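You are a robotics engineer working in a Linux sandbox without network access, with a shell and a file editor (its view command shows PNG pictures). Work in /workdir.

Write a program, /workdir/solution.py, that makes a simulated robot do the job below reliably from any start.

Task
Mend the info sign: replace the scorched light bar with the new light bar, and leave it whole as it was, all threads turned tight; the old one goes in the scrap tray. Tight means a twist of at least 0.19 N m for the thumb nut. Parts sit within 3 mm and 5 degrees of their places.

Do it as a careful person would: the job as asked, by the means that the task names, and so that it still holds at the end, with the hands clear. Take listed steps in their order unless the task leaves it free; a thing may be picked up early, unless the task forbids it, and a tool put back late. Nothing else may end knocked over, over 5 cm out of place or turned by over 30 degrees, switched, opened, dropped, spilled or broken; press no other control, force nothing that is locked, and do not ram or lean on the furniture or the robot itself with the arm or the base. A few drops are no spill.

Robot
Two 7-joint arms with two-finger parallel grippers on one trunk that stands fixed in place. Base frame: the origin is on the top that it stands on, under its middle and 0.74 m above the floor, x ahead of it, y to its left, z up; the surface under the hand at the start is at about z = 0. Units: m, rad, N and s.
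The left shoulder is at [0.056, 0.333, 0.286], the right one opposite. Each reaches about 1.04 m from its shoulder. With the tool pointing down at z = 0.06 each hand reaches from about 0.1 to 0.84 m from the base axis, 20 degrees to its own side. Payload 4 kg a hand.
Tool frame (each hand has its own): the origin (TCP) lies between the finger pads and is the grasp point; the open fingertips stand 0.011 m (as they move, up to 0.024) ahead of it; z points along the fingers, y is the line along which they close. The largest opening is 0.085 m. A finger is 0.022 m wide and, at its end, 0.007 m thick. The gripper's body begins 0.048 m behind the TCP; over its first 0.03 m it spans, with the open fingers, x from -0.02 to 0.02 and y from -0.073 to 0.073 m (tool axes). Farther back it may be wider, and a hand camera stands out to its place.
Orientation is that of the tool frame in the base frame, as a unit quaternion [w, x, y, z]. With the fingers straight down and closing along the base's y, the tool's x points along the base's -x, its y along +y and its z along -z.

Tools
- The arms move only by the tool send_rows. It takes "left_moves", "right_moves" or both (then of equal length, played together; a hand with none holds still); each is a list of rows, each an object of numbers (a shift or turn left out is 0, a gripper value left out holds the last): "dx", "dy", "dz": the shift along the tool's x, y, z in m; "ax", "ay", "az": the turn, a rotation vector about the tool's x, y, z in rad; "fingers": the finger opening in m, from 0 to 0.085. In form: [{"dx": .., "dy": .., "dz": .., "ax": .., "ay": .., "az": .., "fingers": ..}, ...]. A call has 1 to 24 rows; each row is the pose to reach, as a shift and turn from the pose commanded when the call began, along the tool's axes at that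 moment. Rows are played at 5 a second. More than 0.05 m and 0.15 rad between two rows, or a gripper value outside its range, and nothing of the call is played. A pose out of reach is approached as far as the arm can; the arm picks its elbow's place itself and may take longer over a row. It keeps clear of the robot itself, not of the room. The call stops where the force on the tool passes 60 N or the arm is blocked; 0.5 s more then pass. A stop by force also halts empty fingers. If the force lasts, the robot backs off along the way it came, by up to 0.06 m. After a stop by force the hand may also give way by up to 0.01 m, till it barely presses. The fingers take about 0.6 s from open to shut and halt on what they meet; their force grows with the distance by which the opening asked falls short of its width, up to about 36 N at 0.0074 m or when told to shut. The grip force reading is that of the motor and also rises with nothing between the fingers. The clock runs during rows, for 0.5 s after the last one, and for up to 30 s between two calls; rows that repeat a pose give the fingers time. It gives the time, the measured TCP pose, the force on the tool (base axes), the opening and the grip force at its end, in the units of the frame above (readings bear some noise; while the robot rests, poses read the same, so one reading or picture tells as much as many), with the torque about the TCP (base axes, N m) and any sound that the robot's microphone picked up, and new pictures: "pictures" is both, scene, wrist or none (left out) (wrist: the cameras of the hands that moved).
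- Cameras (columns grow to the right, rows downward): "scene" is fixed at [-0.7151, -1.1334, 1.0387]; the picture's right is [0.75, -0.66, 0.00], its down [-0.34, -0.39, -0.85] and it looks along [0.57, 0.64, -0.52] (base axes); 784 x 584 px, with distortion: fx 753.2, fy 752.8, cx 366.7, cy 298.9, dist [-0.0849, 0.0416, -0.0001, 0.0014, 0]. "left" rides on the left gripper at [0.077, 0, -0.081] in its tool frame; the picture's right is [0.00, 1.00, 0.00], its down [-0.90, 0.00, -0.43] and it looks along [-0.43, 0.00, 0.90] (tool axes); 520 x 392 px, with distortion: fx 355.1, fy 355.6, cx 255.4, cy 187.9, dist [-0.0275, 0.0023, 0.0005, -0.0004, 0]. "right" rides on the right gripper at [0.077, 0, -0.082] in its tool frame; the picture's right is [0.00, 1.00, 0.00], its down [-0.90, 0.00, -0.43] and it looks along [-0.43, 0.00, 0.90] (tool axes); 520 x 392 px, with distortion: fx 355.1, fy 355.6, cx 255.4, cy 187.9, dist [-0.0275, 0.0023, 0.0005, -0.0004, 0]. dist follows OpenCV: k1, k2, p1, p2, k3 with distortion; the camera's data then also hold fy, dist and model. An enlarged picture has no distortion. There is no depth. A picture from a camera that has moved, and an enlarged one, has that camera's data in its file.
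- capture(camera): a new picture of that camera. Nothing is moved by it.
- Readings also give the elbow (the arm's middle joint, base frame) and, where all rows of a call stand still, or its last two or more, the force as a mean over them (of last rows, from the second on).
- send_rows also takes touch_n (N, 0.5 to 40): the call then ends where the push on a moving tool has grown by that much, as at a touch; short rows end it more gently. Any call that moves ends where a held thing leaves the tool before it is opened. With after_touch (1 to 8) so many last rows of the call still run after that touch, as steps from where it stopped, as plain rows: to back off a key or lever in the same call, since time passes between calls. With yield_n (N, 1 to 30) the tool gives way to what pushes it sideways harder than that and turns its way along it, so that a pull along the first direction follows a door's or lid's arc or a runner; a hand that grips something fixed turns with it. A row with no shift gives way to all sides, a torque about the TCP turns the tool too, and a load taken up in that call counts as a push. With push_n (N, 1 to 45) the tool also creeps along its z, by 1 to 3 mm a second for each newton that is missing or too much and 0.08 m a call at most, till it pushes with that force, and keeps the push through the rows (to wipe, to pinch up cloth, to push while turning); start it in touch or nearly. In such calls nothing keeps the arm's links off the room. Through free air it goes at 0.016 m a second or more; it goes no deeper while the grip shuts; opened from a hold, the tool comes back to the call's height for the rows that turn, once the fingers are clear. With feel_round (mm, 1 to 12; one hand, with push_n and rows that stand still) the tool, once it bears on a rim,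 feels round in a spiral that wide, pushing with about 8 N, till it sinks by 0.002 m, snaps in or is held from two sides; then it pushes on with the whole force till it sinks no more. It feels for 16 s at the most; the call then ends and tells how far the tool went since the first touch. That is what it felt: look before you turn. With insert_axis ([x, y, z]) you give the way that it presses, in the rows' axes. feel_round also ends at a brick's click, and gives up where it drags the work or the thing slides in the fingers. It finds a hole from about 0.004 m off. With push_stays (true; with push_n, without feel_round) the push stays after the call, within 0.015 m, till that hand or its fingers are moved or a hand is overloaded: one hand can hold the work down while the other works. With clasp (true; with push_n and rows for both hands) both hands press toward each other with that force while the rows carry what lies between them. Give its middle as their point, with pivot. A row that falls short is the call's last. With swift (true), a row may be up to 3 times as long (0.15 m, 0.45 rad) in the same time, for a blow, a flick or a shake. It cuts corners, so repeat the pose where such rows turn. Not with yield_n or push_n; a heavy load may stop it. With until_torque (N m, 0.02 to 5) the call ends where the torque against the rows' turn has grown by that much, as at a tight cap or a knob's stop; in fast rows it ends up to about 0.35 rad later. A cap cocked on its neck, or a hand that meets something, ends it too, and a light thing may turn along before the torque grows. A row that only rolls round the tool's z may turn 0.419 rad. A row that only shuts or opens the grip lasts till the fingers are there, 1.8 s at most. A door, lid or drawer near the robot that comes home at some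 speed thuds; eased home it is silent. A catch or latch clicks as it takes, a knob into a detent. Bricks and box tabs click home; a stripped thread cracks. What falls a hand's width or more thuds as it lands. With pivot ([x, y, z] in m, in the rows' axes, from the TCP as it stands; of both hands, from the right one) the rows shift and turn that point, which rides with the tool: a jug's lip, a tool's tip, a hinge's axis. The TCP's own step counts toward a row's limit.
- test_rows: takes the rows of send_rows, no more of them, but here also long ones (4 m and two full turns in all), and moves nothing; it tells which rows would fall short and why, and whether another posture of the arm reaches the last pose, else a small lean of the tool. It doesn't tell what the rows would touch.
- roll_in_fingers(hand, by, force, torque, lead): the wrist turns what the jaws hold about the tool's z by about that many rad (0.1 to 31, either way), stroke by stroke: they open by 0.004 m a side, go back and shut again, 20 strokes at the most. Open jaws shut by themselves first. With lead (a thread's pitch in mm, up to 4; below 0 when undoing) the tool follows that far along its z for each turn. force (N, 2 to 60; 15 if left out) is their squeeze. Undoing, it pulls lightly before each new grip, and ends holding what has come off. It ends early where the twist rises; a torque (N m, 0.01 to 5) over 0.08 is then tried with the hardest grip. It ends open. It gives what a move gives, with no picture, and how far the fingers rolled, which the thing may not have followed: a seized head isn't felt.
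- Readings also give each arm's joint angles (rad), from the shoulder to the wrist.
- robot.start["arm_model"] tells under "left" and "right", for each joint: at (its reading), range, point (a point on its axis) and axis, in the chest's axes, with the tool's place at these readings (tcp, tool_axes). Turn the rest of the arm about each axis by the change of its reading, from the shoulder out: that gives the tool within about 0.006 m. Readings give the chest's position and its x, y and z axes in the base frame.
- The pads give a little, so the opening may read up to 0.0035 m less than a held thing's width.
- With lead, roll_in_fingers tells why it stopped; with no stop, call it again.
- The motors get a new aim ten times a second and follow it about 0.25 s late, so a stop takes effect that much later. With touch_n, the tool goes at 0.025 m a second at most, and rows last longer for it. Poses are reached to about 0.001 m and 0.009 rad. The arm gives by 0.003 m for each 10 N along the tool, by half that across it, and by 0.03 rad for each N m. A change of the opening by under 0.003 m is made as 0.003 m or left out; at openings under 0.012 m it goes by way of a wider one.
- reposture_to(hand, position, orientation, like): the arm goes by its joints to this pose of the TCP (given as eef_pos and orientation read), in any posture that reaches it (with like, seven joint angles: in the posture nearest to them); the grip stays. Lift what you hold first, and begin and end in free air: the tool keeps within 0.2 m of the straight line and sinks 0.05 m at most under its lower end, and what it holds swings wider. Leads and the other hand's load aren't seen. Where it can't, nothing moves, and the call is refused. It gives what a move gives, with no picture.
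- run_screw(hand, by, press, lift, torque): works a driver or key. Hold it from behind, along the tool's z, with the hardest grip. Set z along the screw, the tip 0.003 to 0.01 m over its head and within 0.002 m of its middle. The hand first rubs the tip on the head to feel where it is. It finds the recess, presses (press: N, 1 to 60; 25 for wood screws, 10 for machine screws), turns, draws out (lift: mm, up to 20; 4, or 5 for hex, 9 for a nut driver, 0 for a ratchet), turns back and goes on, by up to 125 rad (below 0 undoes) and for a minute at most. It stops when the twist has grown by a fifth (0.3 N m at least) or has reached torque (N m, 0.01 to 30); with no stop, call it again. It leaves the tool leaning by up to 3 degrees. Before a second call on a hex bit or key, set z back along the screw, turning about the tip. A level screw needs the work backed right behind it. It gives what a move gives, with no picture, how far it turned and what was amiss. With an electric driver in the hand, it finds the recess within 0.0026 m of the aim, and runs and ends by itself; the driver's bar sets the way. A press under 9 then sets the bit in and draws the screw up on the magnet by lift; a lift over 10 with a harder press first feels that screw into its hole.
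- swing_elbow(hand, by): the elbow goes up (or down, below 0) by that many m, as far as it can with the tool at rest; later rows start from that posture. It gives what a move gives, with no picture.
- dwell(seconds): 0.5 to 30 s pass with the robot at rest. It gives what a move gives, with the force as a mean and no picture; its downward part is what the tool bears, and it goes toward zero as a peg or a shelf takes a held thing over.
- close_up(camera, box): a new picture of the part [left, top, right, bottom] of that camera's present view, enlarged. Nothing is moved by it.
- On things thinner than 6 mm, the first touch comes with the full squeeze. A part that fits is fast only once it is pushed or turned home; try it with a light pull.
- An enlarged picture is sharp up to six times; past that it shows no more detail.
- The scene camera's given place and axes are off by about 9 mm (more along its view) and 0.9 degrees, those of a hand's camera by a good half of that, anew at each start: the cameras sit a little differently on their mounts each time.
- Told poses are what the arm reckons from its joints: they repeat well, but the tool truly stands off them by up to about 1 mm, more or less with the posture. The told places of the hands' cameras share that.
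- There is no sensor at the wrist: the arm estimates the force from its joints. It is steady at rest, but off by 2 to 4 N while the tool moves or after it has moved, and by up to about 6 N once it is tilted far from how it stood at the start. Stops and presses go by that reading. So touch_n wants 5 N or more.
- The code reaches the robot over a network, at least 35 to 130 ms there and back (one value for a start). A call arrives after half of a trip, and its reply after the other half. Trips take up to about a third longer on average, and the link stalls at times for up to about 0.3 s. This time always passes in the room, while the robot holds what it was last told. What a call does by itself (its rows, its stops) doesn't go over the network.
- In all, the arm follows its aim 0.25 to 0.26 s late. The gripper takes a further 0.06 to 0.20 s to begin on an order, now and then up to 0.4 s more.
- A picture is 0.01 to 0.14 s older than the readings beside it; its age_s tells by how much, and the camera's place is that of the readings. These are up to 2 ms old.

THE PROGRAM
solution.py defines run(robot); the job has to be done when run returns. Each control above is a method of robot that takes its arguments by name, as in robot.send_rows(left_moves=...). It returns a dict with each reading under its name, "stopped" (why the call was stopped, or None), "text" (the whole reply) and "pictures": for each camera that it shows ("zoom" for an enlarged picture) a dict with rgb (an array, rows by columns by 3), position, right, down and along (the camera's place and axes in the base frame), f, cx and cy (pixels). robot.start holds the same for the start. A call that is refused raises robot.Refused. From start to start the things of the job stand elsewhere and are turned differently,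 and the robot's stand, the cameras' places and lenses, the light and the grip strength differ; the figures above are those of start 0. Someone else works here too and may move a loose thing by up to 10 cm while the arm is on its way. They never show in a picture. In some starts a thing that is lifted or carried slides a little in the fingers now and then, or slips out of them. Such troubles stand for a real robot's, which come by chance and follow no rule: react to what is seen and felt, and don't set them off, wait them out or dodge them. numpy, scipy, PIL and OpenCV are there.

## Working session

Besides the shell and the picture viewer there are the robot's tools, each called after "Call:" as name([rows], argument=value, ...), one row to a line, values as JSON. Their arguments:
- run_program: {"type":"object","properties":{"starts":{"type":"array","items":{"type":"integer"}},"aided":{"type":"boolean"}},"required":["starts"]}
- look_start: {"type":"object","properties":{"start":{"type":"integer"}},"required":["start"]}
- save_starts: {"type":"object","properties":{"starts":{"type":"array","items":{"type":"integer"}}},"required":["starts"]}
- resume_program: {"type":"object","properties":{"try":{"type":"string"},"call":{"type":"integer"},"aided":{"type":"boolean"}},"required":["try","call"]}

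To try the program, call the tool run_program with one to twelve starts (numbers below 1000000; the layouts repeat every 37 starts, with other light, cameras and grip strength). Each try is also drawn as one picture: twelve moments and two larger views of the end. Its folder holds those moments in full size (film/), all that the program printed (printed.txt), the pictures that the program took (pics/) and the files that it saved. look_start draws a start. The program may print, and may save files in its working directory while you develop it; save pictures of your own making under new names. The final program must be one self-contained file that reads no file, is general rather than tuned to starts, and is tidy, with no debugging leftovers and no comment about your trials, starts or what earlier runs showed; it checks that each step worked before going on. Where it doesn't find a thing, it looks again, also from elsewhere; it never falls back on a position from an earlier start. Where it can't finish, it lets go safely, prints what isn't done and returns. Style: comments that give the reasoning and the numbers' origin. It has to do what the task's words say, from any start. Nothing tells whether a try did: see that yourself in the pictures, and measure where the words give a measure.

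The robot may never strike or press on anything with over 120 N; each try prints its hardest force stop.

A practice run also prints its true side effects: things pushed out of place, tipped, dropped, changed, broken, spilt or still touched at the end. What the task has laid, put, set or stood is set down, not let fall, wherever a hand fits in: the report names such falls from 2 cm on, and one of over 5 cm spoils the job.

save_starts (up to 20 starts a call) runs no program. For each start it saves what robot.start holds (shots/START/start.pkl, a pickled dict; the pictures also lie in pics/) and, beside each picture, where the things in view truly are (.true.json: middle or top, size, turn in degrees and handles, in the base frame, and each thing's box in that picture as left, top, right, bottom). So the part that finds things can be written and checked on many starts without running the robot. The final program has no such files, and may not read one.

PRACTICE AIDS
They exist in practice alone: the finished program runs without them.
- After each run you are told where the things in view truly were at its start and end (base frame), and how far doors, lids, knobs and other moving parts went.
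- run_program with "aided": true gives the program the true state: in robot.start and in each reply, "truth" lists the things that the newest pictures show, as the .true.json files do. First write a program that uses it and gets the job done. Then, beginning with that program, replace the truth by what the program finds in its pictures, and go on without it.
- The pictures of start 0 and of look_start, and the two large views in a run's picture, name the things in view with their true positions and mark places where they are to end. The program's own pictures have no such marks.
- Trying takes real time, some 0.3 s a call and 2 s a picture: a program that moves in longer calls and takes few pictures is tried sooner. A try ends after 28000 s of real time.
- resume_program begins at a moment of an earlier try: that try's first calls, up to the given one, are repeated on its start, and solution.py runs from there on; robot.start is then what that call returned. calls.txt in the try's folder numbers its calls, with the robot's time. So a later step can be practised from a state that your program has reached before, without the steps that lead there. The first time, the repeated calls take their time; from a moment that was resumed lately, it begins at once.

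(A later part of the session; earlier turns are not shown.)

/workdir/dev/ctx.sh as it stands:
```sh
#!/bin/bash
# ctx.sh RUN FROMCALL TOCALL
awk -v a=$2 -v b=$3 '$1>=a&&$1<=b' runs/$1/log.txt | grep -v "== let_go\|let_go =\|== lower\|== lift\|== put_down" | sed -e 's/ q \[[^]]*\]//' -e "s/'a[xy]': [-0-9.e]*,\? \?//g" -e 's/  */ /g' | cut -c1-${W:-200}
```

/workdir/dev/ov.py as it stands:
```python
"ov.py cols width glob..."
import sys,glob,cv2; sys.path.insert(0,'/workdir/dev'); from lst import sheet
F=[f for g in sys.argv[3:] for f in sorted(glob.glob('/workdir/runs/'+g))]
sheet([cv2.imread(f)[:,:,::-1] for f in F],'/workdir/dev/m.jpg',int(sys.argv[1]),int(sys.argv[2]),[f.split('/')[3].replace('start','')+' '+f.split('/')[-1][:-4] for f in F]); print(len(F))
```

```bash
cd /workdir && dev/ctx.sh 027_start11 234 256; echo; dev/ctx.sh 027_start17 90 98; echo ...; dev/ctx.sh 027_start17 134 164; echo; dev/ctx.sh 027_start25 131 150;  dev/ctx.sh 027_start25 232 236; grep -m1 REFUSED runs/027_start25/log.txt; grep -B3 -m1 REFUSED runs/027_start25/log.txt | head -3
```

```text
 234 568.8 L send 2x{'dx': 0.0257, 'dy': -0.0006, 'dz': 0.0587, 'az': -0.004} -> (738.4 -67.9 65.9 | 0.33 -23.42 -76.46) F [-0.6 -0.9 -0.3] Tz 0.1 w 0.0852 
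 235 568.8 measure new bar (744.9 -96.6 -0.4 | -0.00 0.09 103.58) d [-0.25 -0.12 -0.43 0. 0.09 -0.03] s1.00 n240 fits 3 TRUE [746. -97.] z0 y103.0 t0
 236 570.2 L send 1x{'fingers': 0.03} -> (738.0 -67.6 65.4 | 0.34 -23.26 -76.39) F [-1.2 -1.3 -1. ] Tz 0.13 w 0.03 
 237 572.2 L send 1x{'dx': 0.0144, 'dy': -0.0003, 'dz': 0.0324, 'az': -0.0007} {'touch_n': 8} -> (737.9 -67.2 30.6 | 0.34 -23.26 -76.39) F [-0.5 -0.6 -0.6] Tz 0.24 w 0.0295 
 238 573.3 L send 1x{'fingers': 0.0} -> (737.5 -67.7 30.1 | -0.09 -23.31 -76.29) F [-1.2 -2. -1.1] Tz 0.18 w 0.018 
 239 573.3 check_hold new bar (744.9 -97.4 0.2 | -0.00 0.08 103.39) d [-0.71 0.23 0.62 -0. -0.01 -0.19] s0.96 n109 fits 3 TRUE [745. -98.] z0 y103.0 t0
 240 574.6 L send 1x{'dx': -0.0053, 'dz': -0.0119} {'touch_n': 8} -> (737.5 -67.5 43.2 | -0.09 -23.31 -76.29) F [-0.4 -1.8 -0.8] Tz 0.1 w 0.018 
 241 575.5 L send 2x{'dx': -0.0292, 'dy': -0.0001, 'dz': -0.0656} -> (736.9 -67.5 115.1 | -0.14 -23.21 -76.39) F [-0.5 -0.9 -2.7] Tz 0.13 w 0.018 
 242 578.5 L repo -> (497.6 -96.9 115.9 | 0.14 -23.46 -107.39) F [-0.7 -2.3 -1.6] Tz 0.23 w 0.0 STOP stopped (left hand): the held thing left the tool; the commanded pose is now the measured one TEXT 
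 242 578.5 TROUBLE the new bar slipped out of the fingers
 243 579.7 L send 1x{'fingers': 0.008} -> (498.1 -96.2 115.6 | 0.23 -23.52 -107.39) F [ 0.2 -0.3 -1.5] Tz 0.27 w 0.0079 
 244 581.1 L send 1x{'fingers': 0.085} -> (498.1 -96.2 115.6 | 0.23 -23.52 -107.39) F [ 0.2 -0.3 -1.4] Tz 0.27 w 0.0848 
 244 581.1 == find new bar
 245 583.8 L repo -> (558.9 302.6 317.5 | 1.84 -14.41 -84.20) F [ 0. -1. -0.5] Tz -0.01 w 0.0848 
 246 586.4 L repo -> (289.1 552.9 480.2 | 0.26 -0.01 -48.16) F [ 0. -0.8 -0.6] Tz -0.07 w 0.0848 
 247 588.0 L repo -> (199.9 619.9 450.0 | 0.22 0.06 -28.24) F [ 0.9 -1.4 -1.3] Tz -0.01 w 0.0848 
 248 590.8 R repo -> (392.7 -417.6 405.2 | 0.23 -0.12 -71.45) F [-0.4 -1.2 -0.5] Tz -0.16 w 0.0852 
 249 593.6 R repo -> (354.1 -126.4 360.4 | -0.11 -0.23 0.11) F [ 0. -1. -0.9] Tz -0.07 w 0.0852 
 251 599.4 R repo -> (484.0 -143.5 372.9 | -0.18 0.14 -107.25) F [ 0. 0.2 -0.4] Tz 0.01 w 0.0852 
 252 605.0 R repo -> (599.3 -202.1 360.0 | -0.04 -0.25 145.56) F [-1.3 -0.3 0.7] Tz -0.22 w 0.0852 
 253 605.0 == identify new bar 
 253 605.0 candidates (431.7 -107.2 0.2 | -0.00 -0.01 70.52) s1.00 n129 (519.4 -138.0 0.3 | -0.00 -0.01 70.48) s1.00 n129 (461.1 -23.6 0.0 | 0.00 -0.00 70.80) s0.50 n65 (328.5 25.6 0.0 | 0.00 -0.00 59
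 253 605.0 candidates (529.6 -147.5 39.9 | -0.00 0.00 70.65) s0.71 n91 (448.9 -123.1 39.9 | -0.00 0.00 70.83) s0.69 n89 (501.7 -227.4 39.9 | -0.00 0.00 71.04) s0.44 n57 (510.3 -20.1 40.0 | -0.00 0.00 
 254 610.6 R repo -> (564.0 -156.3 278.0 | 0.15 -0.21 -124.56) F [ 0.2 -0.7 0.8] Tz 0.02 w 0.0852 
 255 615.6 R repo -> (498.3 -125.3 200.4 | 0.07 -0.22 -34.66) F [ 0.1 -1.5 0.1] Tz -0.08 w 0.0852 

 90 284.5 L send 2x{'dz': -0.0025} -> (395.9 -152.6 87.5 | 0.26 -0.01 -122.61) F [ 1.7 -2.1 -4.3] Tz 0.02 w 0.0244 
 90 284.5 is_loose = 1.0
 91 284.5 check_hold thumb nut (395.4 -152.6 54.3 | -0.05 -0.08 -36.71) d [-0.24 -0.93 -0.01 -0. -0. -0. ] s0.97 n36 fits 1 TRUE [ 397. -153.] z54 y97.0 t0
 92 285.7 L send 1x{'dy': 0.0001, 'dz': -0.014} {'touch_n': 8} -> (396.1 -152.9 101.4 | 0.26 -0.01 -122.61) F [ 1. -2.3 -0.5] Tz -0.16 w 0.0244 
 92 285.7 == park_load left
 93 286.6 L send 1x{'dy': 0.0001, 'dz': -0.0168} -> (396.3 -152.8 117.8 | 0.26 -0.01 -122.77) F [ 3.2 -1.3 -1.3] Tz 0.09 w 0.0244 
 94 290.4 L repo -> (232.2 -139.5 329.8 | -0.04 0.11 139.14) F [ 4.6 -2.3 -0.9] Tz 0.08 w 0.0244 
 95 292.4 L repo -> (279.8 -270.8 117.4 | 0.21 0.08 139.14) F [ 3. -0.6 -1.5] Tz 0.02 w 0.0244 
 96 292.4 check_hold thumb nut (278.2 -270.5 83.3 | -7.91 -0.61 -134.98) d [ 0.44 11.53 0.31 0.01 0. 0. ] s1.00 n37 fits 43 TRUE [ 281. -271.] z84 y-1.0 t0
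 97 296.6 L send 2x{'dx': -0.0038, 'dy': -0.0018, 'dz': 0.0714, 'az': 0.001} {'touch_n': 8} -> (278.2 -267.0 46.6 | 0.41 7.72 139.06) F [ 3.4 -0.3 -1.9] Tz -0.03 w 0.0244 
 98 296.6 check_hold thumb nut (280.2 -269.9 12.6 | -0.28 -0.26 -135.06) d [-0.07 0.29 -0.03 -0. -0. 0. ] s1.00 n37 fits 1 TRUE [ 282. -270.] z11 y-1.0 t8
...
 134 405.6 R send 10x{'az': -4.0, 'dz': -0.0006} -> (164.9 21.8 84.3 | 0.13 -0.10 -12.74) F [-0.3 -2.4 -0.2] Tz -0.21 w 0.0248 
 134 405.6 == is_loose right
 135 406.6 R send 2x{'dz': -0.0025} -> (164.6 22.5 87.3 | 0.13 -0.10 -12.97) F [-0.7 -0.5 -1.4] Tz 0.0 w 0.0248 
 135 406.6 is_loose = 1.0
 136 406.6 check_hold thumb nut (164.4 22.3 54.1 | -0.02 -0.00 -37.26) d [ 0.13 -0.06 -0.02 0. -0. 0. ] s0.97 n38 fits 1 TRUE [164. 23.] z54 y99.0 t1
 137 407.9 R send 1x{'dz': -0.014} {'touch_n': 8} -> (164.4 22.1 101.3 | 0.13 -0.10 -12.97) F [-0.4 0.3 -2. ] Tz -0.02 w 0.0248 
 137 407.9 == park_load right
 138 408.8 R send 1x{'dz': -0.0169} -> (164.0 21.9 118.3 | 0.13 -0.10 -12.97) F [-0.9 0.6 -1.7] Tz -0.04 w 0.0224 
 139 409.6 R repo -> (163.9 21.9 118.0 | 0.01 -0.11 -12.97) F [-0.9 0.6 -1.6] Tz -0.04 w 0.0 STOP stopped (right hand): the held thing left the tool; the commanded pose is now the measured one TEXT ['
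 139 409.6 TROUBLE the thumb nut slipped out of the fingers
 140 410.6 R send 1x{'fingers': 0.008} -> (163.9 21.9 118.0 | 0.01 -0.11 -12.97) F [-0.9 0.5 -1.6] Tz -0.04 w 0.008 
 141 411.9 R send 1x{'fingers': 0.085} -> (163.9 21.9 117.9 | 0.01 -0.11 -12.97) F [-0.9 0.6 -1.7] Tz -0.03 w 0.0848 
 141 411.9 == find thumb nut
 142 415.9 R repo -> (53.0 97.3 360.2 | 0.04 0.25 -34.08) F [-0.3 0.8 -1.6] Tz -0.19 w 0.0848 
 144 421.0 R repo -> (274.2 97.0 359.7 | -0.25 -0.04 -145.45) F [-1.6 1.3 0.1] Tz 0.0 w 0.0848 
 145 421.0 == identify thumb nut 
 145 421.0 candidates (-50.8 -0.6 -0.0 | 0.00 0.00 0.00) s0.31 n16 (314.1 -79.5 0.0 | -0.00 0.00 0.00) s0.52 n27 (285.3 -118.7 0.0 | 0.00 -0.00 0.00) s0.48 n25 (-84.4 -39.7 0.0 | 0.00 0.00 -0.00) s0.2
 145 421.0 candidates (170.2 16.9 40.0 | 0.00 0.00 0.00) s1.00 n52 (305.0 -36.8 40.0 | -0.00 -0.00 -0.00) s0.73 n38 (283.6 -60.9 40.0 | 0.00 0.00 -0.00) s0.67 n35 (258.9 -93.2 40.0 | 0.00 -0.00 0.00) 
 146 427.1 R repo -> (138.3 38.0 200.0 | 0.22 0.07 -34.55) F [-0.7 1.7 0.1] Tz -0.01 w 0.0848 
 148 433.2 R repo -> (201.5 38.9 200.1 | 0.04 -0.25 -145.45) F [-0.4 0.9 -0.5] Tz -0.07 w 0.0848 
 149 433.2 close thumb nut (164.1 21.5 53.2 | 0.05 -0.07 0.00) d [-6.16 4.53 13.23 0.05 -0.07 0. ] s0.94 n98 fits 1 TRUE [164. 22.] z51 y97.0 t0
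 149 433.2 == unscrew thumb nut
 149 433.2 == take_out thumb nut
 149 433.2 #### step 4 cpu 13
 149 433.2 == take_out frame
 149 433.2 == choose frame 
 149 433.2 choose = 1.846 left (-45.0 -78.5 26.5 | 0.00 -0.00 0.00) (380.0 290.0 0.0 | 0.00 -0.00 60.00)
 149 433.2 == close_in left frame 
 150 437.4 R repo -> (440.9 -314.1 325.6 | -0.14 0.08 148.53) F [ 0.1 1.6 -0.5] Tz 0.1 w 0.0848 
 151 441.2 R repo -> (199.9 -620.1 450.4 | -0.10 0.24 81.97) F [-0.1 1.7 -0.6] Tz 0.0 w 0.0848 
 152 446.5 L repo -> (472.6 301.4 313.2 | -0.22 -0.53 119.84) F [ 2.7 0.6 -1.2] Tz 0.01 w 0.0853 
 153 451.6 L repo -> (196.9 -100.6 166.6 | 0.22 0.07 -37.20) F [ 4.1 0.2 -1.3] Tz -0.26 w 0.0853 
 154 451.6 measure sign (278.9 -65.1 0.2 | 0.06 -0.02 -36.74) d [-1.42 -0.5 0.17 0.06 -0.02 0.29] s0.98 n408 fits 1 TRUE [280. -65.] z0 y-37.0 t0
 154 451.6 measure frame (278.9 -65.2 40.2 | 0.05 -0.00 -36.74) d [ 0.02 0.01 0.06 0.05 -0. -0. ] s0.96 n296 fits 1 TRUE [280. -65.] z40 y-37.0 t0
 155 452.9 L send 2x{'dx': 0.0004, 'dy': -0.0013, 'dz': 0.0649, 'az': -0.0079} -> (195.6 -101.7 101.6 | 0.04 -0.11 -36.72) F [ 0.6 -0.5 -0.5] Tz 0.01 w 0.0853 
 156 452.9 measure frame (278.8 -65.1 40.3 | 0.05 -0.02 -36.75) d [-0.1 -0.02 0.08 0.05 -0.02 -0.01] s0.97 n421 fits 1 TRUE [280. -65.] z40 y-37.0 t0
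 157 454.4 L send 1x{'fingers': 0.025} -> (195.8 -101.5 101.8 | 0.04 -0.11 -36.62) F [ 1. -0.4 -0.8] Tz -0.01 w 0.0252 
 158 456.4 L send 1x{'dx': 0.0003, 'dy': 0.0003, 'dz': 0.0351, 'az': 0.0023} {'touch_n': 8} -> (195.8 -101.7 66.1 | 0.11 0.04 -36.62) F [ 2.5 -2.1 -0.1] Tz 0.12 w 0.0252 
 159 457.6 L send 1x{'fingers': 0.0} -> (196.0 -101.6 66.4 | 0.14 -0.07 -36.72) F [ 2.5 0.5 -0.8] Tz -0.08 w 0.0132 
 160 457.6 check_hold frame (278.3 -65.6 40.3 | 0.14 -0.42 -36.68) d [-0.13 -0.67 0.04 0.09 -0.4 0.08] s0.97 n70 fits 1 TRUE [280. -66.] z40 y-37.0 t0
 161 459.1 L send 1x{'dz': -0.019} {'touch_n': 8} -> (196.4 -101.4 75.2 | -0.72 0.00 -36.83) F [ 2.8 0.6 -2.6] Tz 0.06 w 0.0132 STOP stopped in row 1 (left hand): the force on the tool changed by as m
 161 459.1 TROUBLE something is in the way of the left hand
 161 459.1 == park_load left
 162 460.0 L send 1x{'dy': -0.0005, 'dz': -0.039} -> (196.1 -102.0 114.9 | -0.43 -0.14 -36.83) F [ 1.3 -0.3 -3.6] Tz -0.15 w 0.0132 
 163 464.0 L repo -> (418.9 265.7 112.4 | 0.24 0.08 89.92) F [ 2.7 -0.8 -3.2] Tz -0.11 w 0.0132 
 164 464.0 check_hold frame (338.9 309.9 85.0 | -0.07 -1.29 89.92) d [-0.24 1.92 -1.33 -0.31 -1.02 -0.04] s0.96 n67 fits 1 TRUE [340. 311.] z80 y90.0 t2

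 131 378.7 check_hold thumb nut (232.3 17.5 53.4 | -0.09 -0.17 -57.39) d [ 0.11 -1.46 0.06 0. 0. 0. ] s0.82 n31 fits 1 TRUE [234. 18.] z54 y78.0 t0
 132 379.9 L send 1x{'dy': 0.0001, 'dz': -0.014} {'touch_n': 8} -> (233.6 19.0 100.9 | 0.20 0.16 -128.56) F [-0.3 -1. -1.5] Tz -0.02 w 0.0248 
 132 379.9 == park_load left
 133 380.8 L send 1x{'dy': 0.0001, 'dz': -0.0176} -> (233.5 18.4 118.7 | 0.26 0.00 -128.56) F [ 0. 0.5 -1.6] Tz 0.11 w 0.0248 
 134 385.3 L repo -> (243.3 67.7 200.4 | 0.00 0.00 133.84) F [-0.1 0.7 -2.6] Tz -0.08 w 0.0248 
 135 387.2 L repo -> (434.0 44.1 132.0 | 0.47 -0.47 151.62) F [ 0.5 -0.9 -0.1] Tz -0.04 w 0.0 STOP stopped (left hand): the held thing left the tool; the commanded pose is now the measured one TEXT ['
 135 387.2 TROUBLE the thumb nut slipped out of the fingers
 136 388.6 L send 1x{'fingers': 0.008} -> (433.9 43.0 132.9 | 0.47 -0.47 151.62) F [ 1.7 0.5 -0.2] Tz 0.08 w 0.0081 
 137 390.0 L send 1x{'fingers': 0.085} -> (433.9 43.0 132.8 | 0.47 -0.47 151.51) F [ 1.8 0.5 -0.2] Tz 0.07 w 0.0853 
 137 390.0 == find thumb nut
 138 395.8 L repo -> (321.8 -30.3 359.6 | -0.18 -0.18 34.55) F [ 0.5 0.8 -1.7] Tz -0.02 w 0.0853 
 140 399.3 L repo -> (444.4 365.4 408.9 | -0.08 -0.08 93.89) F [ 0.8 -0.5 -0.5] Tz -0.05 w 0.0853 
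 141 402.5 L repo -> (199.3 620.0 450.3 | 0.03 -0.11 153.29) F [-0.4 -0.4 0.7] Tz 0.06 w 0.0853 
 142 405.4 R repo -> (495.9 -449.9 425.1 | 1.92 0.76 136.67) F [-2.3 -1. 1.4] Tz 0.01 w 0.0853 
 143 408.3 R repo -> (543.6 -29.9 359.6 | 0.00 0.00 145.70) F [ 0. -0.7 -0.3] Tz -0.13 w 0.0853 
 144 408.3 == identify thumb nut 
 144 408.3 candidates (500.7 104.7 -0.0 | 0.00 -0.00 -0.00) s1.00 n52 (328.4 -97.3 0.0 | -0.00 0.00 0.00) s0.31 n16 (647.4 -161.7 -0.0 | 0.00 0.00 0.00) s0.31 n16 (198.0 -121.4 0.0 | -0.00 -0.00 0.00)
 144 408.3 candidates (341.3 -84.1 40.0 | -0.00 0.00 -0.00) s0.58 n30 (334.8 -92.5 40.0 | -0.00 -0.00 0.00) s0.60 n31 (610.5 -154.4 40.0 | 0.00 0.00 0.00) s0.27 n14 (267.6 -167.5 40.0 | 0.00 0.00 -0.0
 145 411.5 R repo -> (493.9 -457.2 425.2 | -0.09 -0.08 97.70) F [0.4 1.2 0.8] Tz -0.09 w 0.0853 
 146 414.3 R repo -> (199.9 -619.7 450.5 | -0.05 -0.10 49.80) F [ 0.7 -0.1 -0.1] Tz -0.07 w 0.0853 
 147 416.8 L repo -> (446.1 446.5 330.3 | 0.82 -1.37 76.51) F [-0.1 1.6 0. ] Tz 0.14 w 0.0853 
 148 419.4 L repo -> (442.5 104.3 199.8 | -0.11 -0.11 -0.11) F [ 1.5 2. -0.2] Tz 0.02 w 0.0853 
 150 422.4 L repo -> (446.1 447.9 329.6 | -0.22 -0.13 64.68) F [ 0.8 -1.3 -0.2] Tz 0.0 w 0.0853 
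 232 544.3 measure sign (311.4 -103.1 0.6 | 0.02 -0.12 -57.07) d [-0.32 0.14 0.57 0.02 -0.12 0.15] s0.91 n351 fits 1 TRUE [ 312. -103.] z0 y-57.0 t0
 233 545.4 L send 2x{'dx': -0.0112, 'dy': -0.0007, 'dz': 0.0642, 'az': -0.004} -> (320.8 -116.7 69.5 | -0.03 10.12 123.01) F [-1.4 0.6 0.4] Tz 0.13 w 0.0853 
 234 545.4 measure sign (311.2 -102.4 0.2 | 0.01 0.04 -57.04) d [-0.71 0.22 0.24 0.01 0.04 0.02] s0.82 n520 fits 1 TRUE [ 312. -103.] z0 y-57.0 t0
 234 545.4 == close_in left new bar 
 235 546.3 L send 1x{'dx': 0.0049, 'dz': -0.0272} -> (320.9 -116.6 97.5 | 0.01 10.27 123.01) F [-1.4 0.4 -0.8] Tz -0.06 w 0.0853 
 236 546.3 REFUSED reposture_to it found no way there; nothing moved {'hand': 'left', 'position': [0.1553781453122786, -0.4163481812058521, 0.1292924596623628], 'orientation': [-0.07398640905695193, -
 236 546.3 TROUBLE a move of the left arm was refused: it found no way there; nothing moved
 236 546.3 == fit_in new bar
 236 546.3 == choose new bar 
 236 546.3 choose = 1.0585 left (-15.8 0.0 29.5 | 0.00 9.95 0.00) (311.2 -102.4 5.2 | -0.01 -0.04 122.96)
 236  546.3 REFUSED reposture_to it found no way there; nothing moved {'hand': 'left', 'position': [0.1553781453122786, -0.4163481812058521, 0.1292924596623628], 'orientation': [-0.07398640905695193, -0.5767938784284338, 0.8117777209908538, -0.053401917430351636], 'like': [1.4084947506749144, 1.174998112729124, 0.0, 0.4422476119511722, -0.08753334053441104, 1.3634942554588898, 0.5086981642038045]}
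 234  545.4 measure sign (311.2 -102.4 0.2 | 0.01 0.04 -57.04) d [-0.71  0.22  0.24  0.01  0.04  0.02] s0.82 n520 fits 1 TRUE [ 312. -103.] z0 y-57.0 t0
 234  545.4 == close_in left new bar 
 235  546.3     L send 1x{'dx': 0.0049, 'dz': -0.0272}  -> (320.9 -116.6 97.5 | 0.01 10.27 123.01) F [-1.4  0.4 -0.8] Tz -0.06 w 0.0853 q [ 1.03  0.62 -0.02  1.76  0.04  0.59 -0.08]  
```

```bash
cd /workdir && W=180 dev/ctx.sh 027_start17 198 275 | grep -v "repo\|fingers': 0.0[38]"; python dev/ov.py 4 480 '027_start17/ov/02[1-7]*hold*' '027_start17/ov/0274*'
```

```text
 199 513.1 measure sign (280.0 -65.9 0.9 | -0.26 -0.04 -36.84) d [ 0.03 -0.2 0.94 -0.26 -0.04 0.02] s0.89 n434 fits 1 TRUE [280. -65.] z0 y-37.0 t0
 199 513.1 #### step 7 cpu 15
 199 513.1 == scrap
 201 516.5 measure scrap tray (426.2 -378.1 -0.0 | -0.00 -0.00 94.71) d [ 1.13 -0.56 -0. -0. -0. -0. ] s1.00 n124 fits 1 TRUE [ 426. -378.] z0 y-85.0 t0
 201 516.5 == choose scorched bar 
 201 516.5 choose = 0.2048 right (20.0 -0.0 28.0 | 0.00 -0.00 180.00) (426.2 -378.1 4.0 | 0.00 0.00 -85.29)
 201 516.5 == close_in right scorched bar 
 203 523.0 measure sign (279.7 -65.7 0.4 | -0.06 -0.02 -36.80) d [-0.46 -0.01 0.38 -0.06 -0.02 0.04] s0.89 n372 fits 1 TRUE [280. -65.] z0 y-37.0 t0
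 203 523.0 measure scorched bar (280.0 -66.0 5.6 | 0.00 -0.02 -36.82) d [ 0.49 -0.03 0.2 0. -0.02 -0.02] s0.97 n120 fits 1 TRUE [280. -65.] z5 y-37.0 t0
 204 524.2 R send 2x{'dx': 0.0002, 'dy': -0.0011, 'dz': 0.0653, 'az': -0.0022} -> (296.6 -77.4 68.2 | -0.15 -0.29 143.17) F [-0.3 1.2 0.3] Tz -0.1 w 0.0853 
 205 524.2 measure scorched bar (280.1 -66.0 6.8 | 0.00 -0.03 -36.82) d [ 0.09 -0. 1.38 0. -0.03 -0. ] s0.94 n219 fits 1 TRUE [280. -65.] z5 y-37.0 t0
 207 527.7 R send 1x{'dx': 0.0002, 'dy': 0.0009, 'dz': 0.0339, 'az': -0.0003} {'touch_n': 8} -> (296.5 -77.8 34.7 | 0.07 0.14 143.06) F [-0.6 0.7 0.6] Tz 0.14 w 0.03 
 208 528.9 R send 1x{'fingers': 0.0} -> (296.5 -77.8 34.8 | -0.07 0.22 143.06) F [-0.8 0.9 0.3] Tz 0.07 w 0.0181 
 209 528.9 check_hold scorched bar (280.0 -65.9 7.4 | 0.00 0.34 -36.78) d [-0.16 0.03 0.62 -0. 0.36 0.03] s0.87 n54 fits 1 TRUE [280. -65.] z5 y-37.0 t0
 210 530.2 R send 1x{'dz': -0.013} {'touch_n': 8} -> (296.0 -78.3 47.4 | -0.07 0.22 143.06) F [-0.2 1. -1.2] Tz -0.26 w 0.0181 
 211 531.3 R send 2x{'dx': 0.0002, 'dy': -0.0001, 'dz': -0.0655} -> (296.2 -78.6 113.4 | -0.07 0.22 143.06) F [-0.7 0.5 -1.5] Tz 0.08 w 0.0181 
 213 534.7 check_hold scorched bar (426.3 -378.4 85.3 | 0.06 0.37 -85.51) d [ 0. -0. 0.35 0. 0.47 -0.13] s0.81 n50 fits 1 TRUE [ 427. -378.] z82 y-86.0 t0
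 213 534.7 measure scrap tray (425.2 -379.0 0.0 | -0.00 0.00 95.26) d [-0.81 1.1 0. -0. 0. 0.55] s0.95 n52 fits 1 TRUE [ 426. -378.] z0 y-85.0 t0
 214 538.2 R send 2x{'dx': -0.0005, 'dy': 0.001, 'dz': 0.0691, 'az': -0.0135} {'touch_n': 8} -> (427.0 -398.3 43.2 | 0.03 0.65 95.51) F [-0.5 1. 0.4] Tz -0.09 w 0.0181 
 215 538.2 check_hold scorched bar (424.6 -378.4 16.5 | -0.10 0.51 -84.43) d [ 0.06 -0.02 0.49 0. 0.13 0.03] s0.82 n51 fits 1 TRUE [ 425. -378.] z12 y-85.0 t0
 215 538.2 measure scrap tray (424.6 -379.1 0.0 | -0.00 -0.00 95.66) d [-0.03 0.57 0. -0. -0. 0.4 ] s0.76 n28 fits 1 TRUE [ 426. -378.] z0 y-85.0 t0
 216 540.6 R send 11x{'dx': -0.0002, 'dz': 0.0205} {'touch_n': 6} -> (427.8 -398.5 34.0 | -0.06 0.41 95.51) F [-1. 0.2 1.2] Tz 0.05 w 0.0181 STOP stopped in row 8 (right hand): the
 216 540.6 lower = 0.0034
 216 540.6 TROUBLE something lies under the scorched bar
 216 540.6 == park_load right
 217 541.9 R send 2x{'dx': 0.0006, 'dy': -0.0001, 'dz': -0.0788} -> (426.8 -397.9 112.7 | -0.05 0.73 95.51) F [ 0.2 0.8 -2.1] Tz -0.15 w 0.0181 
 219 544.6 check_hold scorched bar (440.9 -629.9 84.1 | 0.19 0.20 -149.88) d [-8.18 0.44 6.28 -0. 16.19 0.06] s0.72 n49 fits 43 TRUE [ 440. -630.] z81 y-150.0 t1
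 220 548.8 R send 2x{'dx': -0.0007, 'dy': 0.0007, 'dz': 0.072, 'az': 0.0021} {'touch_n': 8} -> (421.8 -639.5 39.6 | 0.22 1.25 30.02) F [-0.1 0.2 0.2] Tz -0.08 w 0.0181 
 221 548.8 check_hold scorched bar (438.9 -629.4 12.9 | -0.31 0.98 -149.85) d [ 1.33 -0.01 0.84 0. 0.88 0.04] s0.73 n48 fits 43 TRUE [ 439. -629.] z8 y-150.0 t1
 222 551.8 R send 10x{'dx': -0.0004, 'dy': -0.0001, 'dz': 0.0199} {'touch_n': 6} -> (422.4 -639.8 30.1 | -0.12 0.86 30.13) F [-1.2 0.3 1.4] Tz -0.1 w 0.0181 STOP stopped in row 8 (
 222 551.8 lower = 0.0025
 224 554.0 R send 1x{'dx': 0.0008, 'dy': -0.0001, 'dz': -0.035} -> (422.4 -640.5 65.0 | 0.10 1.28 29.66) F [-0.8 0.1 0.3] Tz -0.22 w 0.03 
 227 556.5 R send 2x{'dx': 0.0014, 'dy': 0.0002, 'dz': -0.065} -> (422.0 -640.1 129.7 | 0.10 1.28 29.66) F [-0.8 -0.1 -1. ] Tz -0.05 w 0.0853 
 228 556.5 measure scorched bar (439.8 -630.8 1.3 | -0.00 0.02 -150.06) d [ 1.73 0.93 1.33 0. 0.02 -0.29] s0.81 n184 fits 1 TRUE [ 440. -630.] z0 y-150.0 t0
 228 556.5 == scrap
 230 558.4 measure scrap tray (425.9 -379.2 0.0 | -0.00 0.00 94.87) d [-0.29 -1.19 0. -0. 0. -0.79] s1.00 n124 fits 1 TRUE [ 426. -378.] z0 y-85.0 t0
 230 558.4 == choose scorched bar 
 230 558.4 choose = 0.0581 right (-20.0 0.0 28.0 | 0.00 -0.00 0.00) (425.9 -379.2 4.0 | 0.00 -0.00 -85.13)
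 230 558.4 == close_in right scorched bar 
 233 568.3 measure scorched bar (439.5 -630.7 0.0 | 0.00 -0.00 -150.06) d [ 0.29 -0.23 0.03 0. -0. 0.01] s0.95 n118 fits 1 TRUE [ 440. -630.] z0 y-150.0 t0
 234 569.4 R send 2x{'dx': -0.0002, 'dy': -0.0008, 'dz': 0.0661, 'az': -0.005} -> (457.3 -620.1 63.1 | -0.14 -0.08 -149.73) F [-0.8 0.3 0.5] Tz -0.08 w 0.0853 
 235 569.4 measure scorched bar (439.5 -630.8 0.8 | 0.00 -0.02 -150.05) d [ 0.04 0.06 0.84 0. -0.02 0.01] s0.92 n214 fits 1 TRUE [ 440. -630.] z0 y-150.0 t0
 237 572.9 R send 1x{'dx': -0.0003, 'dy': 0.0007, 'dz': 0.0344, 'az': 0.0056} {'touch_n': 8} -> (456.9 -620.5 28.5 | -0.14 -0.08 -149.73) F [-1.1 0.3 -0.6] Tz 0.0 w 0.0295 
 238 574.1 R send 1x{'fingers': 0.0} -> (456.6 -620.9 28.8 | -0.13 0.39 -150.09) F [-1.2 0.7 -1.3] Tz 0.0 w 0.0181 
 239 574.1 check_hold scorched bar (438.5 -631.4 1.7 | -0.00 -0.47 -149.96) d [ 1.13 0.03 0.82 -0. -0.45 0.09] s0.79 n52 fits 1 TRUE [ 440. -631.] z0 y-150.0 t0
 240 575.3 R send 1x{'dx': 0.0001, 'dz': -0.013} {'touch_n': 8} -> (456.7 -621.1 42.1 | -0.05 0.25 -150.09) F [-1.4 0. -2.1] Tz -0.13 w 0.0181 
 241 576.3 R send 2x{'dx': 0.0003, 'dy': -0.0001, 'dz': -0.071} -> (456.5 -620.5 113.7 | -0.05 0.25 -150.09) F [-0.6 0.4 -2. ] Tz -0.05 w 0.0181 
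 243 578.9 check_hold scorched bar (425.0 -378.0 86.4 | -0.00 -0.76 -85.12) d [-0.82 -0.3 1.36 0. -0.56 -0.04] s0.85 n58 fits 1 TRUE [ 426. -377.] z83 y-85.0 t0
 243 578.9 measure scrap tray (425.9 -379.6 0.0 | 0.00 -0.00 95.31) d [-0.4 -0.01 0. 0. -0. 0.44] s0.95 n53 fits 1 TRUE [ 426. -378.] z0 y-85.0 t0
 244 582.4 R send 2x{'dx': -0.0028, 'dy': 0.0007, 'dz': 0.0701, 'az': -0.0077} {'touch_n': 8} -> (424.5 -359.3 41.9 | -0.17 1.71 -84.81) F [-0.7 0.6 -0.1] Tz -0.02 w 0.0181 
 245 582.4 check_hold scorched bar (425.7 -379.0 16.3 | -0.03 0.01 -84.78) d [ 0.22 -0.32 0.68 0. -0.28 -0.07] s0.86 n56 fits 1 TRUE [ 426. -379.] z11 y-85.0 t1
 245 582.4 measure scrap tray (426.0 -379.6 -0.0 | -0.00 0.00 94.78) d [ 0.06 -0.09 -0. -0. 0. -0.53] s0.92 n33 fits 1 TRUE [ 426. -378.] z0 y-85.0 t0
 246 584.8 R send 11x{'dx': -0.0006, 'dy': 0.0001, 'dz': 0.0203} {'touch_n': 6} -> (425.1 -359.8 32.7 | -0.04 0.89 -84.81) F [-0.5 0.6 0.6] Tz -0.07 w 0.0181 STOP stopped in row 8 
 246 584.8 lower = 0.0034
 246 584.8 TROUBLE something lies under the scorched bar
 246 584.8 == park_load right
 247 586.0 R send 2x{'dx': 0.0012, 'dy': -0.0001, 'dz': -0.0789} -> (424.8 -361.3 111.6 | -0.01 1.70 -84.89) F [-0.8 0.3 -1.5] Tz -0.09 w 0.0181 
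 249 588.5 check_hold scorched bar (439.1 -631.2 82.6 | 0.11 -0.95 -149.84) d [ 1.14 0.94 -1.85 -0. -0.92 0.12] s0.84 n53 fits 1 TRUE [ 441. -630.] z74 y-150.0 t3
 250 592.0 R send 2x{'dx': -0.0011, 'dy': -0.0004, 'dz': 0.0703, 'az': 0.0028} {'touch_n': 8} -> (457.7 -619.7 40.1 | -0.29 2.45 -149.84) F [-1.3 0.1 0.6] Tz 0.02 w 0.0181 
 251 592.0 check_hold scorched bar (440.1 -630.1 11.7 | -0.15 0.21 -149.63) d [-0.1 -0.19 -0.73 0. 0.37 0.07] s0.83 n55 fits 1 TRUE [ 442. -629.] z2 y-150.0 t4
 252 594.4 R send 10x{'dx': -0.0008, 'dy': 0.0001, 'dz': 0.0197} {'touch_n': 6} -> (458.8 -619.6 30.1 | -0.16 2.06 -149.98) F [-1.3 1. 1.4] Tz -0.24 w 0.0181 STOP stopped in row 9 
 252 594.4 lower = 0.0018
 254 596.2 R send 1x{'dx': 0.0016, 'dy': -0.0002, 'dz': -0.035} -> (457.9 -619.1 65.0 | -0.23 2.67 -149.98) F [-0.6 0.2 -0.7] Tz -0.02 w 0.03 
 257 598.7 R send 2x{'dx': 0.0029, 'dy': -0.0003, 'dz': -0.0649} -> (457.8 -619.5 130.0 | -0.23 2.67 -149.98) F [-1.6 0.4 -2. ] Tz -0.08 w 0.0853 
 258 598.7 measure scorched bar (441.6 -629.5 1.0 | 0.00 -0.02 -149.89) d [-0.79 -0.23 0.99 -0. -0.02 -0.12] s0.93 n212 fits 1 TRUE [ 442. -629.] z0 y-150.0 t0
 258 598.7 == scrap
 260 601.3 measure scrap tray (424.8 -378.3 -0.0 | -0.00 -0.00 94.60) d [ 1.4 1.1 -0. -0. -0. -0.18] s1.00 n124 fits 1 TRUE [ 426. -378.] z0 y-85.0 t0
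 260 601.3 == choose scorched bar 
 260 601.3 choose = 0.0577 right (-20.0 0.0 28.0 | 0.00 -0.00 0.00) (424.8 -378.3 4.0 | 0.00 0.00 -85.40)
 260 601.3 == close_in right scorched bar 
 262 603.9 measure scorched bar (441.3 -629.6 -0.0 | 0.00 0.01 -149.88) d [ 0.37 -0.03 -0.04 0. 0.01 0.01] s0.94 n116 fits 1 TRUE [ 442. -629.] z0 y-150.0 t0
 263 605.0 R send 2x{'dx': -0.0004, 'dy': -0.0006, 'dz': 0.066, 'az': -0.0037} -> (458.1 -619.7 62.7 | -0.22 0.06 -149.62) F [-0.2 1.5 -0.1] Tz -0.1 w 0.0853 
 264 605.0 measure scorched bar (441.5 -629.5 0.9 | -0.00 -0.01 -149.89) d [-0.22 -0.04 0.87 -0. -0.01 -0.01] s0.94 n217 fits 1 TRUE [ 442. -629.] z0 y-150.0 t0
 266 608.5 R send 1x{'dx': 0.0006, 'dy': 0.0009, 'dz': 0.034, 'az': 0.0047} {'touch_n': 8} -> (458.8 -619.8 28.6 | 0.14 0.08 -150.09) F [-1.2 1. 0.1] Tz 0.09 w 0.03 
 267 609.5 R send 1x{'fingers': 0.0} -> (459.0 -619.8 29.1 | 0.27 -0.31 -150.09) F [-1.1 1. 0.1] Tz -0.01 w 0.0181 
 268 609.5 check_hold scorched bar (439.5 -630.9 0.7 | 0.00 -1.37 -150.03) d [ 2.4 0.21 -0.13 -0. -1.36 -0.14] s0.82 n56 fits 1 TRUE [ 441. -630.] z0 y-150.0 t0
 269 610.7 R send 1x{'dx': -0.0001, 'dy': 0.0001, 'dz': -0.013} {'touch_n': 8} -> (459.2 -619.8 42.3 | 0.24 -0.42 -150.09) F [-1. 0.9 -1.4] Tz -0.21 w 0.0181 
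 270 611.9 R send 2x{'dx': -0.0005, 'dy': 0.0003, 'dz': -0.0734} -> (458.7 -619.4 116.1 | 0.24 -0.42 -150.09) F [-1.1 0.5 -1. ] Tz -0.18 w 0.0181 
 272 614.5 check_hold scorched bar (424.1 -377.1 86.8 | -0.23 0.68 -85.48) d [-1.21 -0.3 2.26 0. 0.61 -0.01] s0.82 n56 fits 1 TRUE [ 424. -377.] z82 y-86.0 t2
 272 614.5 measure scrap tray (426.0 -380.3 0.0 | 0.00 -0.00 95.48) d [-2.17 -1.03 0. 0. -0. 0.87] s0.81 n44 fits 1 TRUE [ 426. -378.] z0 y-85.0 t0
 273 618.0 R send 2x{'dx': -0.0045, 'dy': 0.0011, 'dz': 0.071, 'az': -0.0168} {'touch_n': 8} -> (424.4 -359.8 43.1 | 0.52 0.62 -84.57) F [-1.5 0.7 -0.6] Tz 0.13 w 0.0181 
 274 618.0 check_hold scorched bar (426.4 -380.3 17.2 | 0.25 -0.20 -84.55) d [-0.15 0.34 0.57 -0. -0.37 -0.04] s0.86 n57 fits 1 TRUE [ 427. -380.] z12 y-85.0 t1
 274 618.0 TROUBLE the scrap tray isn't where it was
 274 618.0 measure scrap tray (424.9 -380.4 -0.0 | -0.00 0.00 94.67) d [ 0.02 1.12 -0. 0. 0. -0.8 ] s0.50 n18 fits 1 TRUE [ 426. -378.] z0 y-85.0 t0
 274 618.0 == park_load right
 275 619.4 R send 2x{'dx': 0.0007, 'dy': 0.0006, 'dz': -0.0681} -> (424.5 -358.8 111.7 | 0.49 0.14 -84.49) F [ 0.1 0.7 -0.4] Tz -0.02 w 0.0181 
16
```

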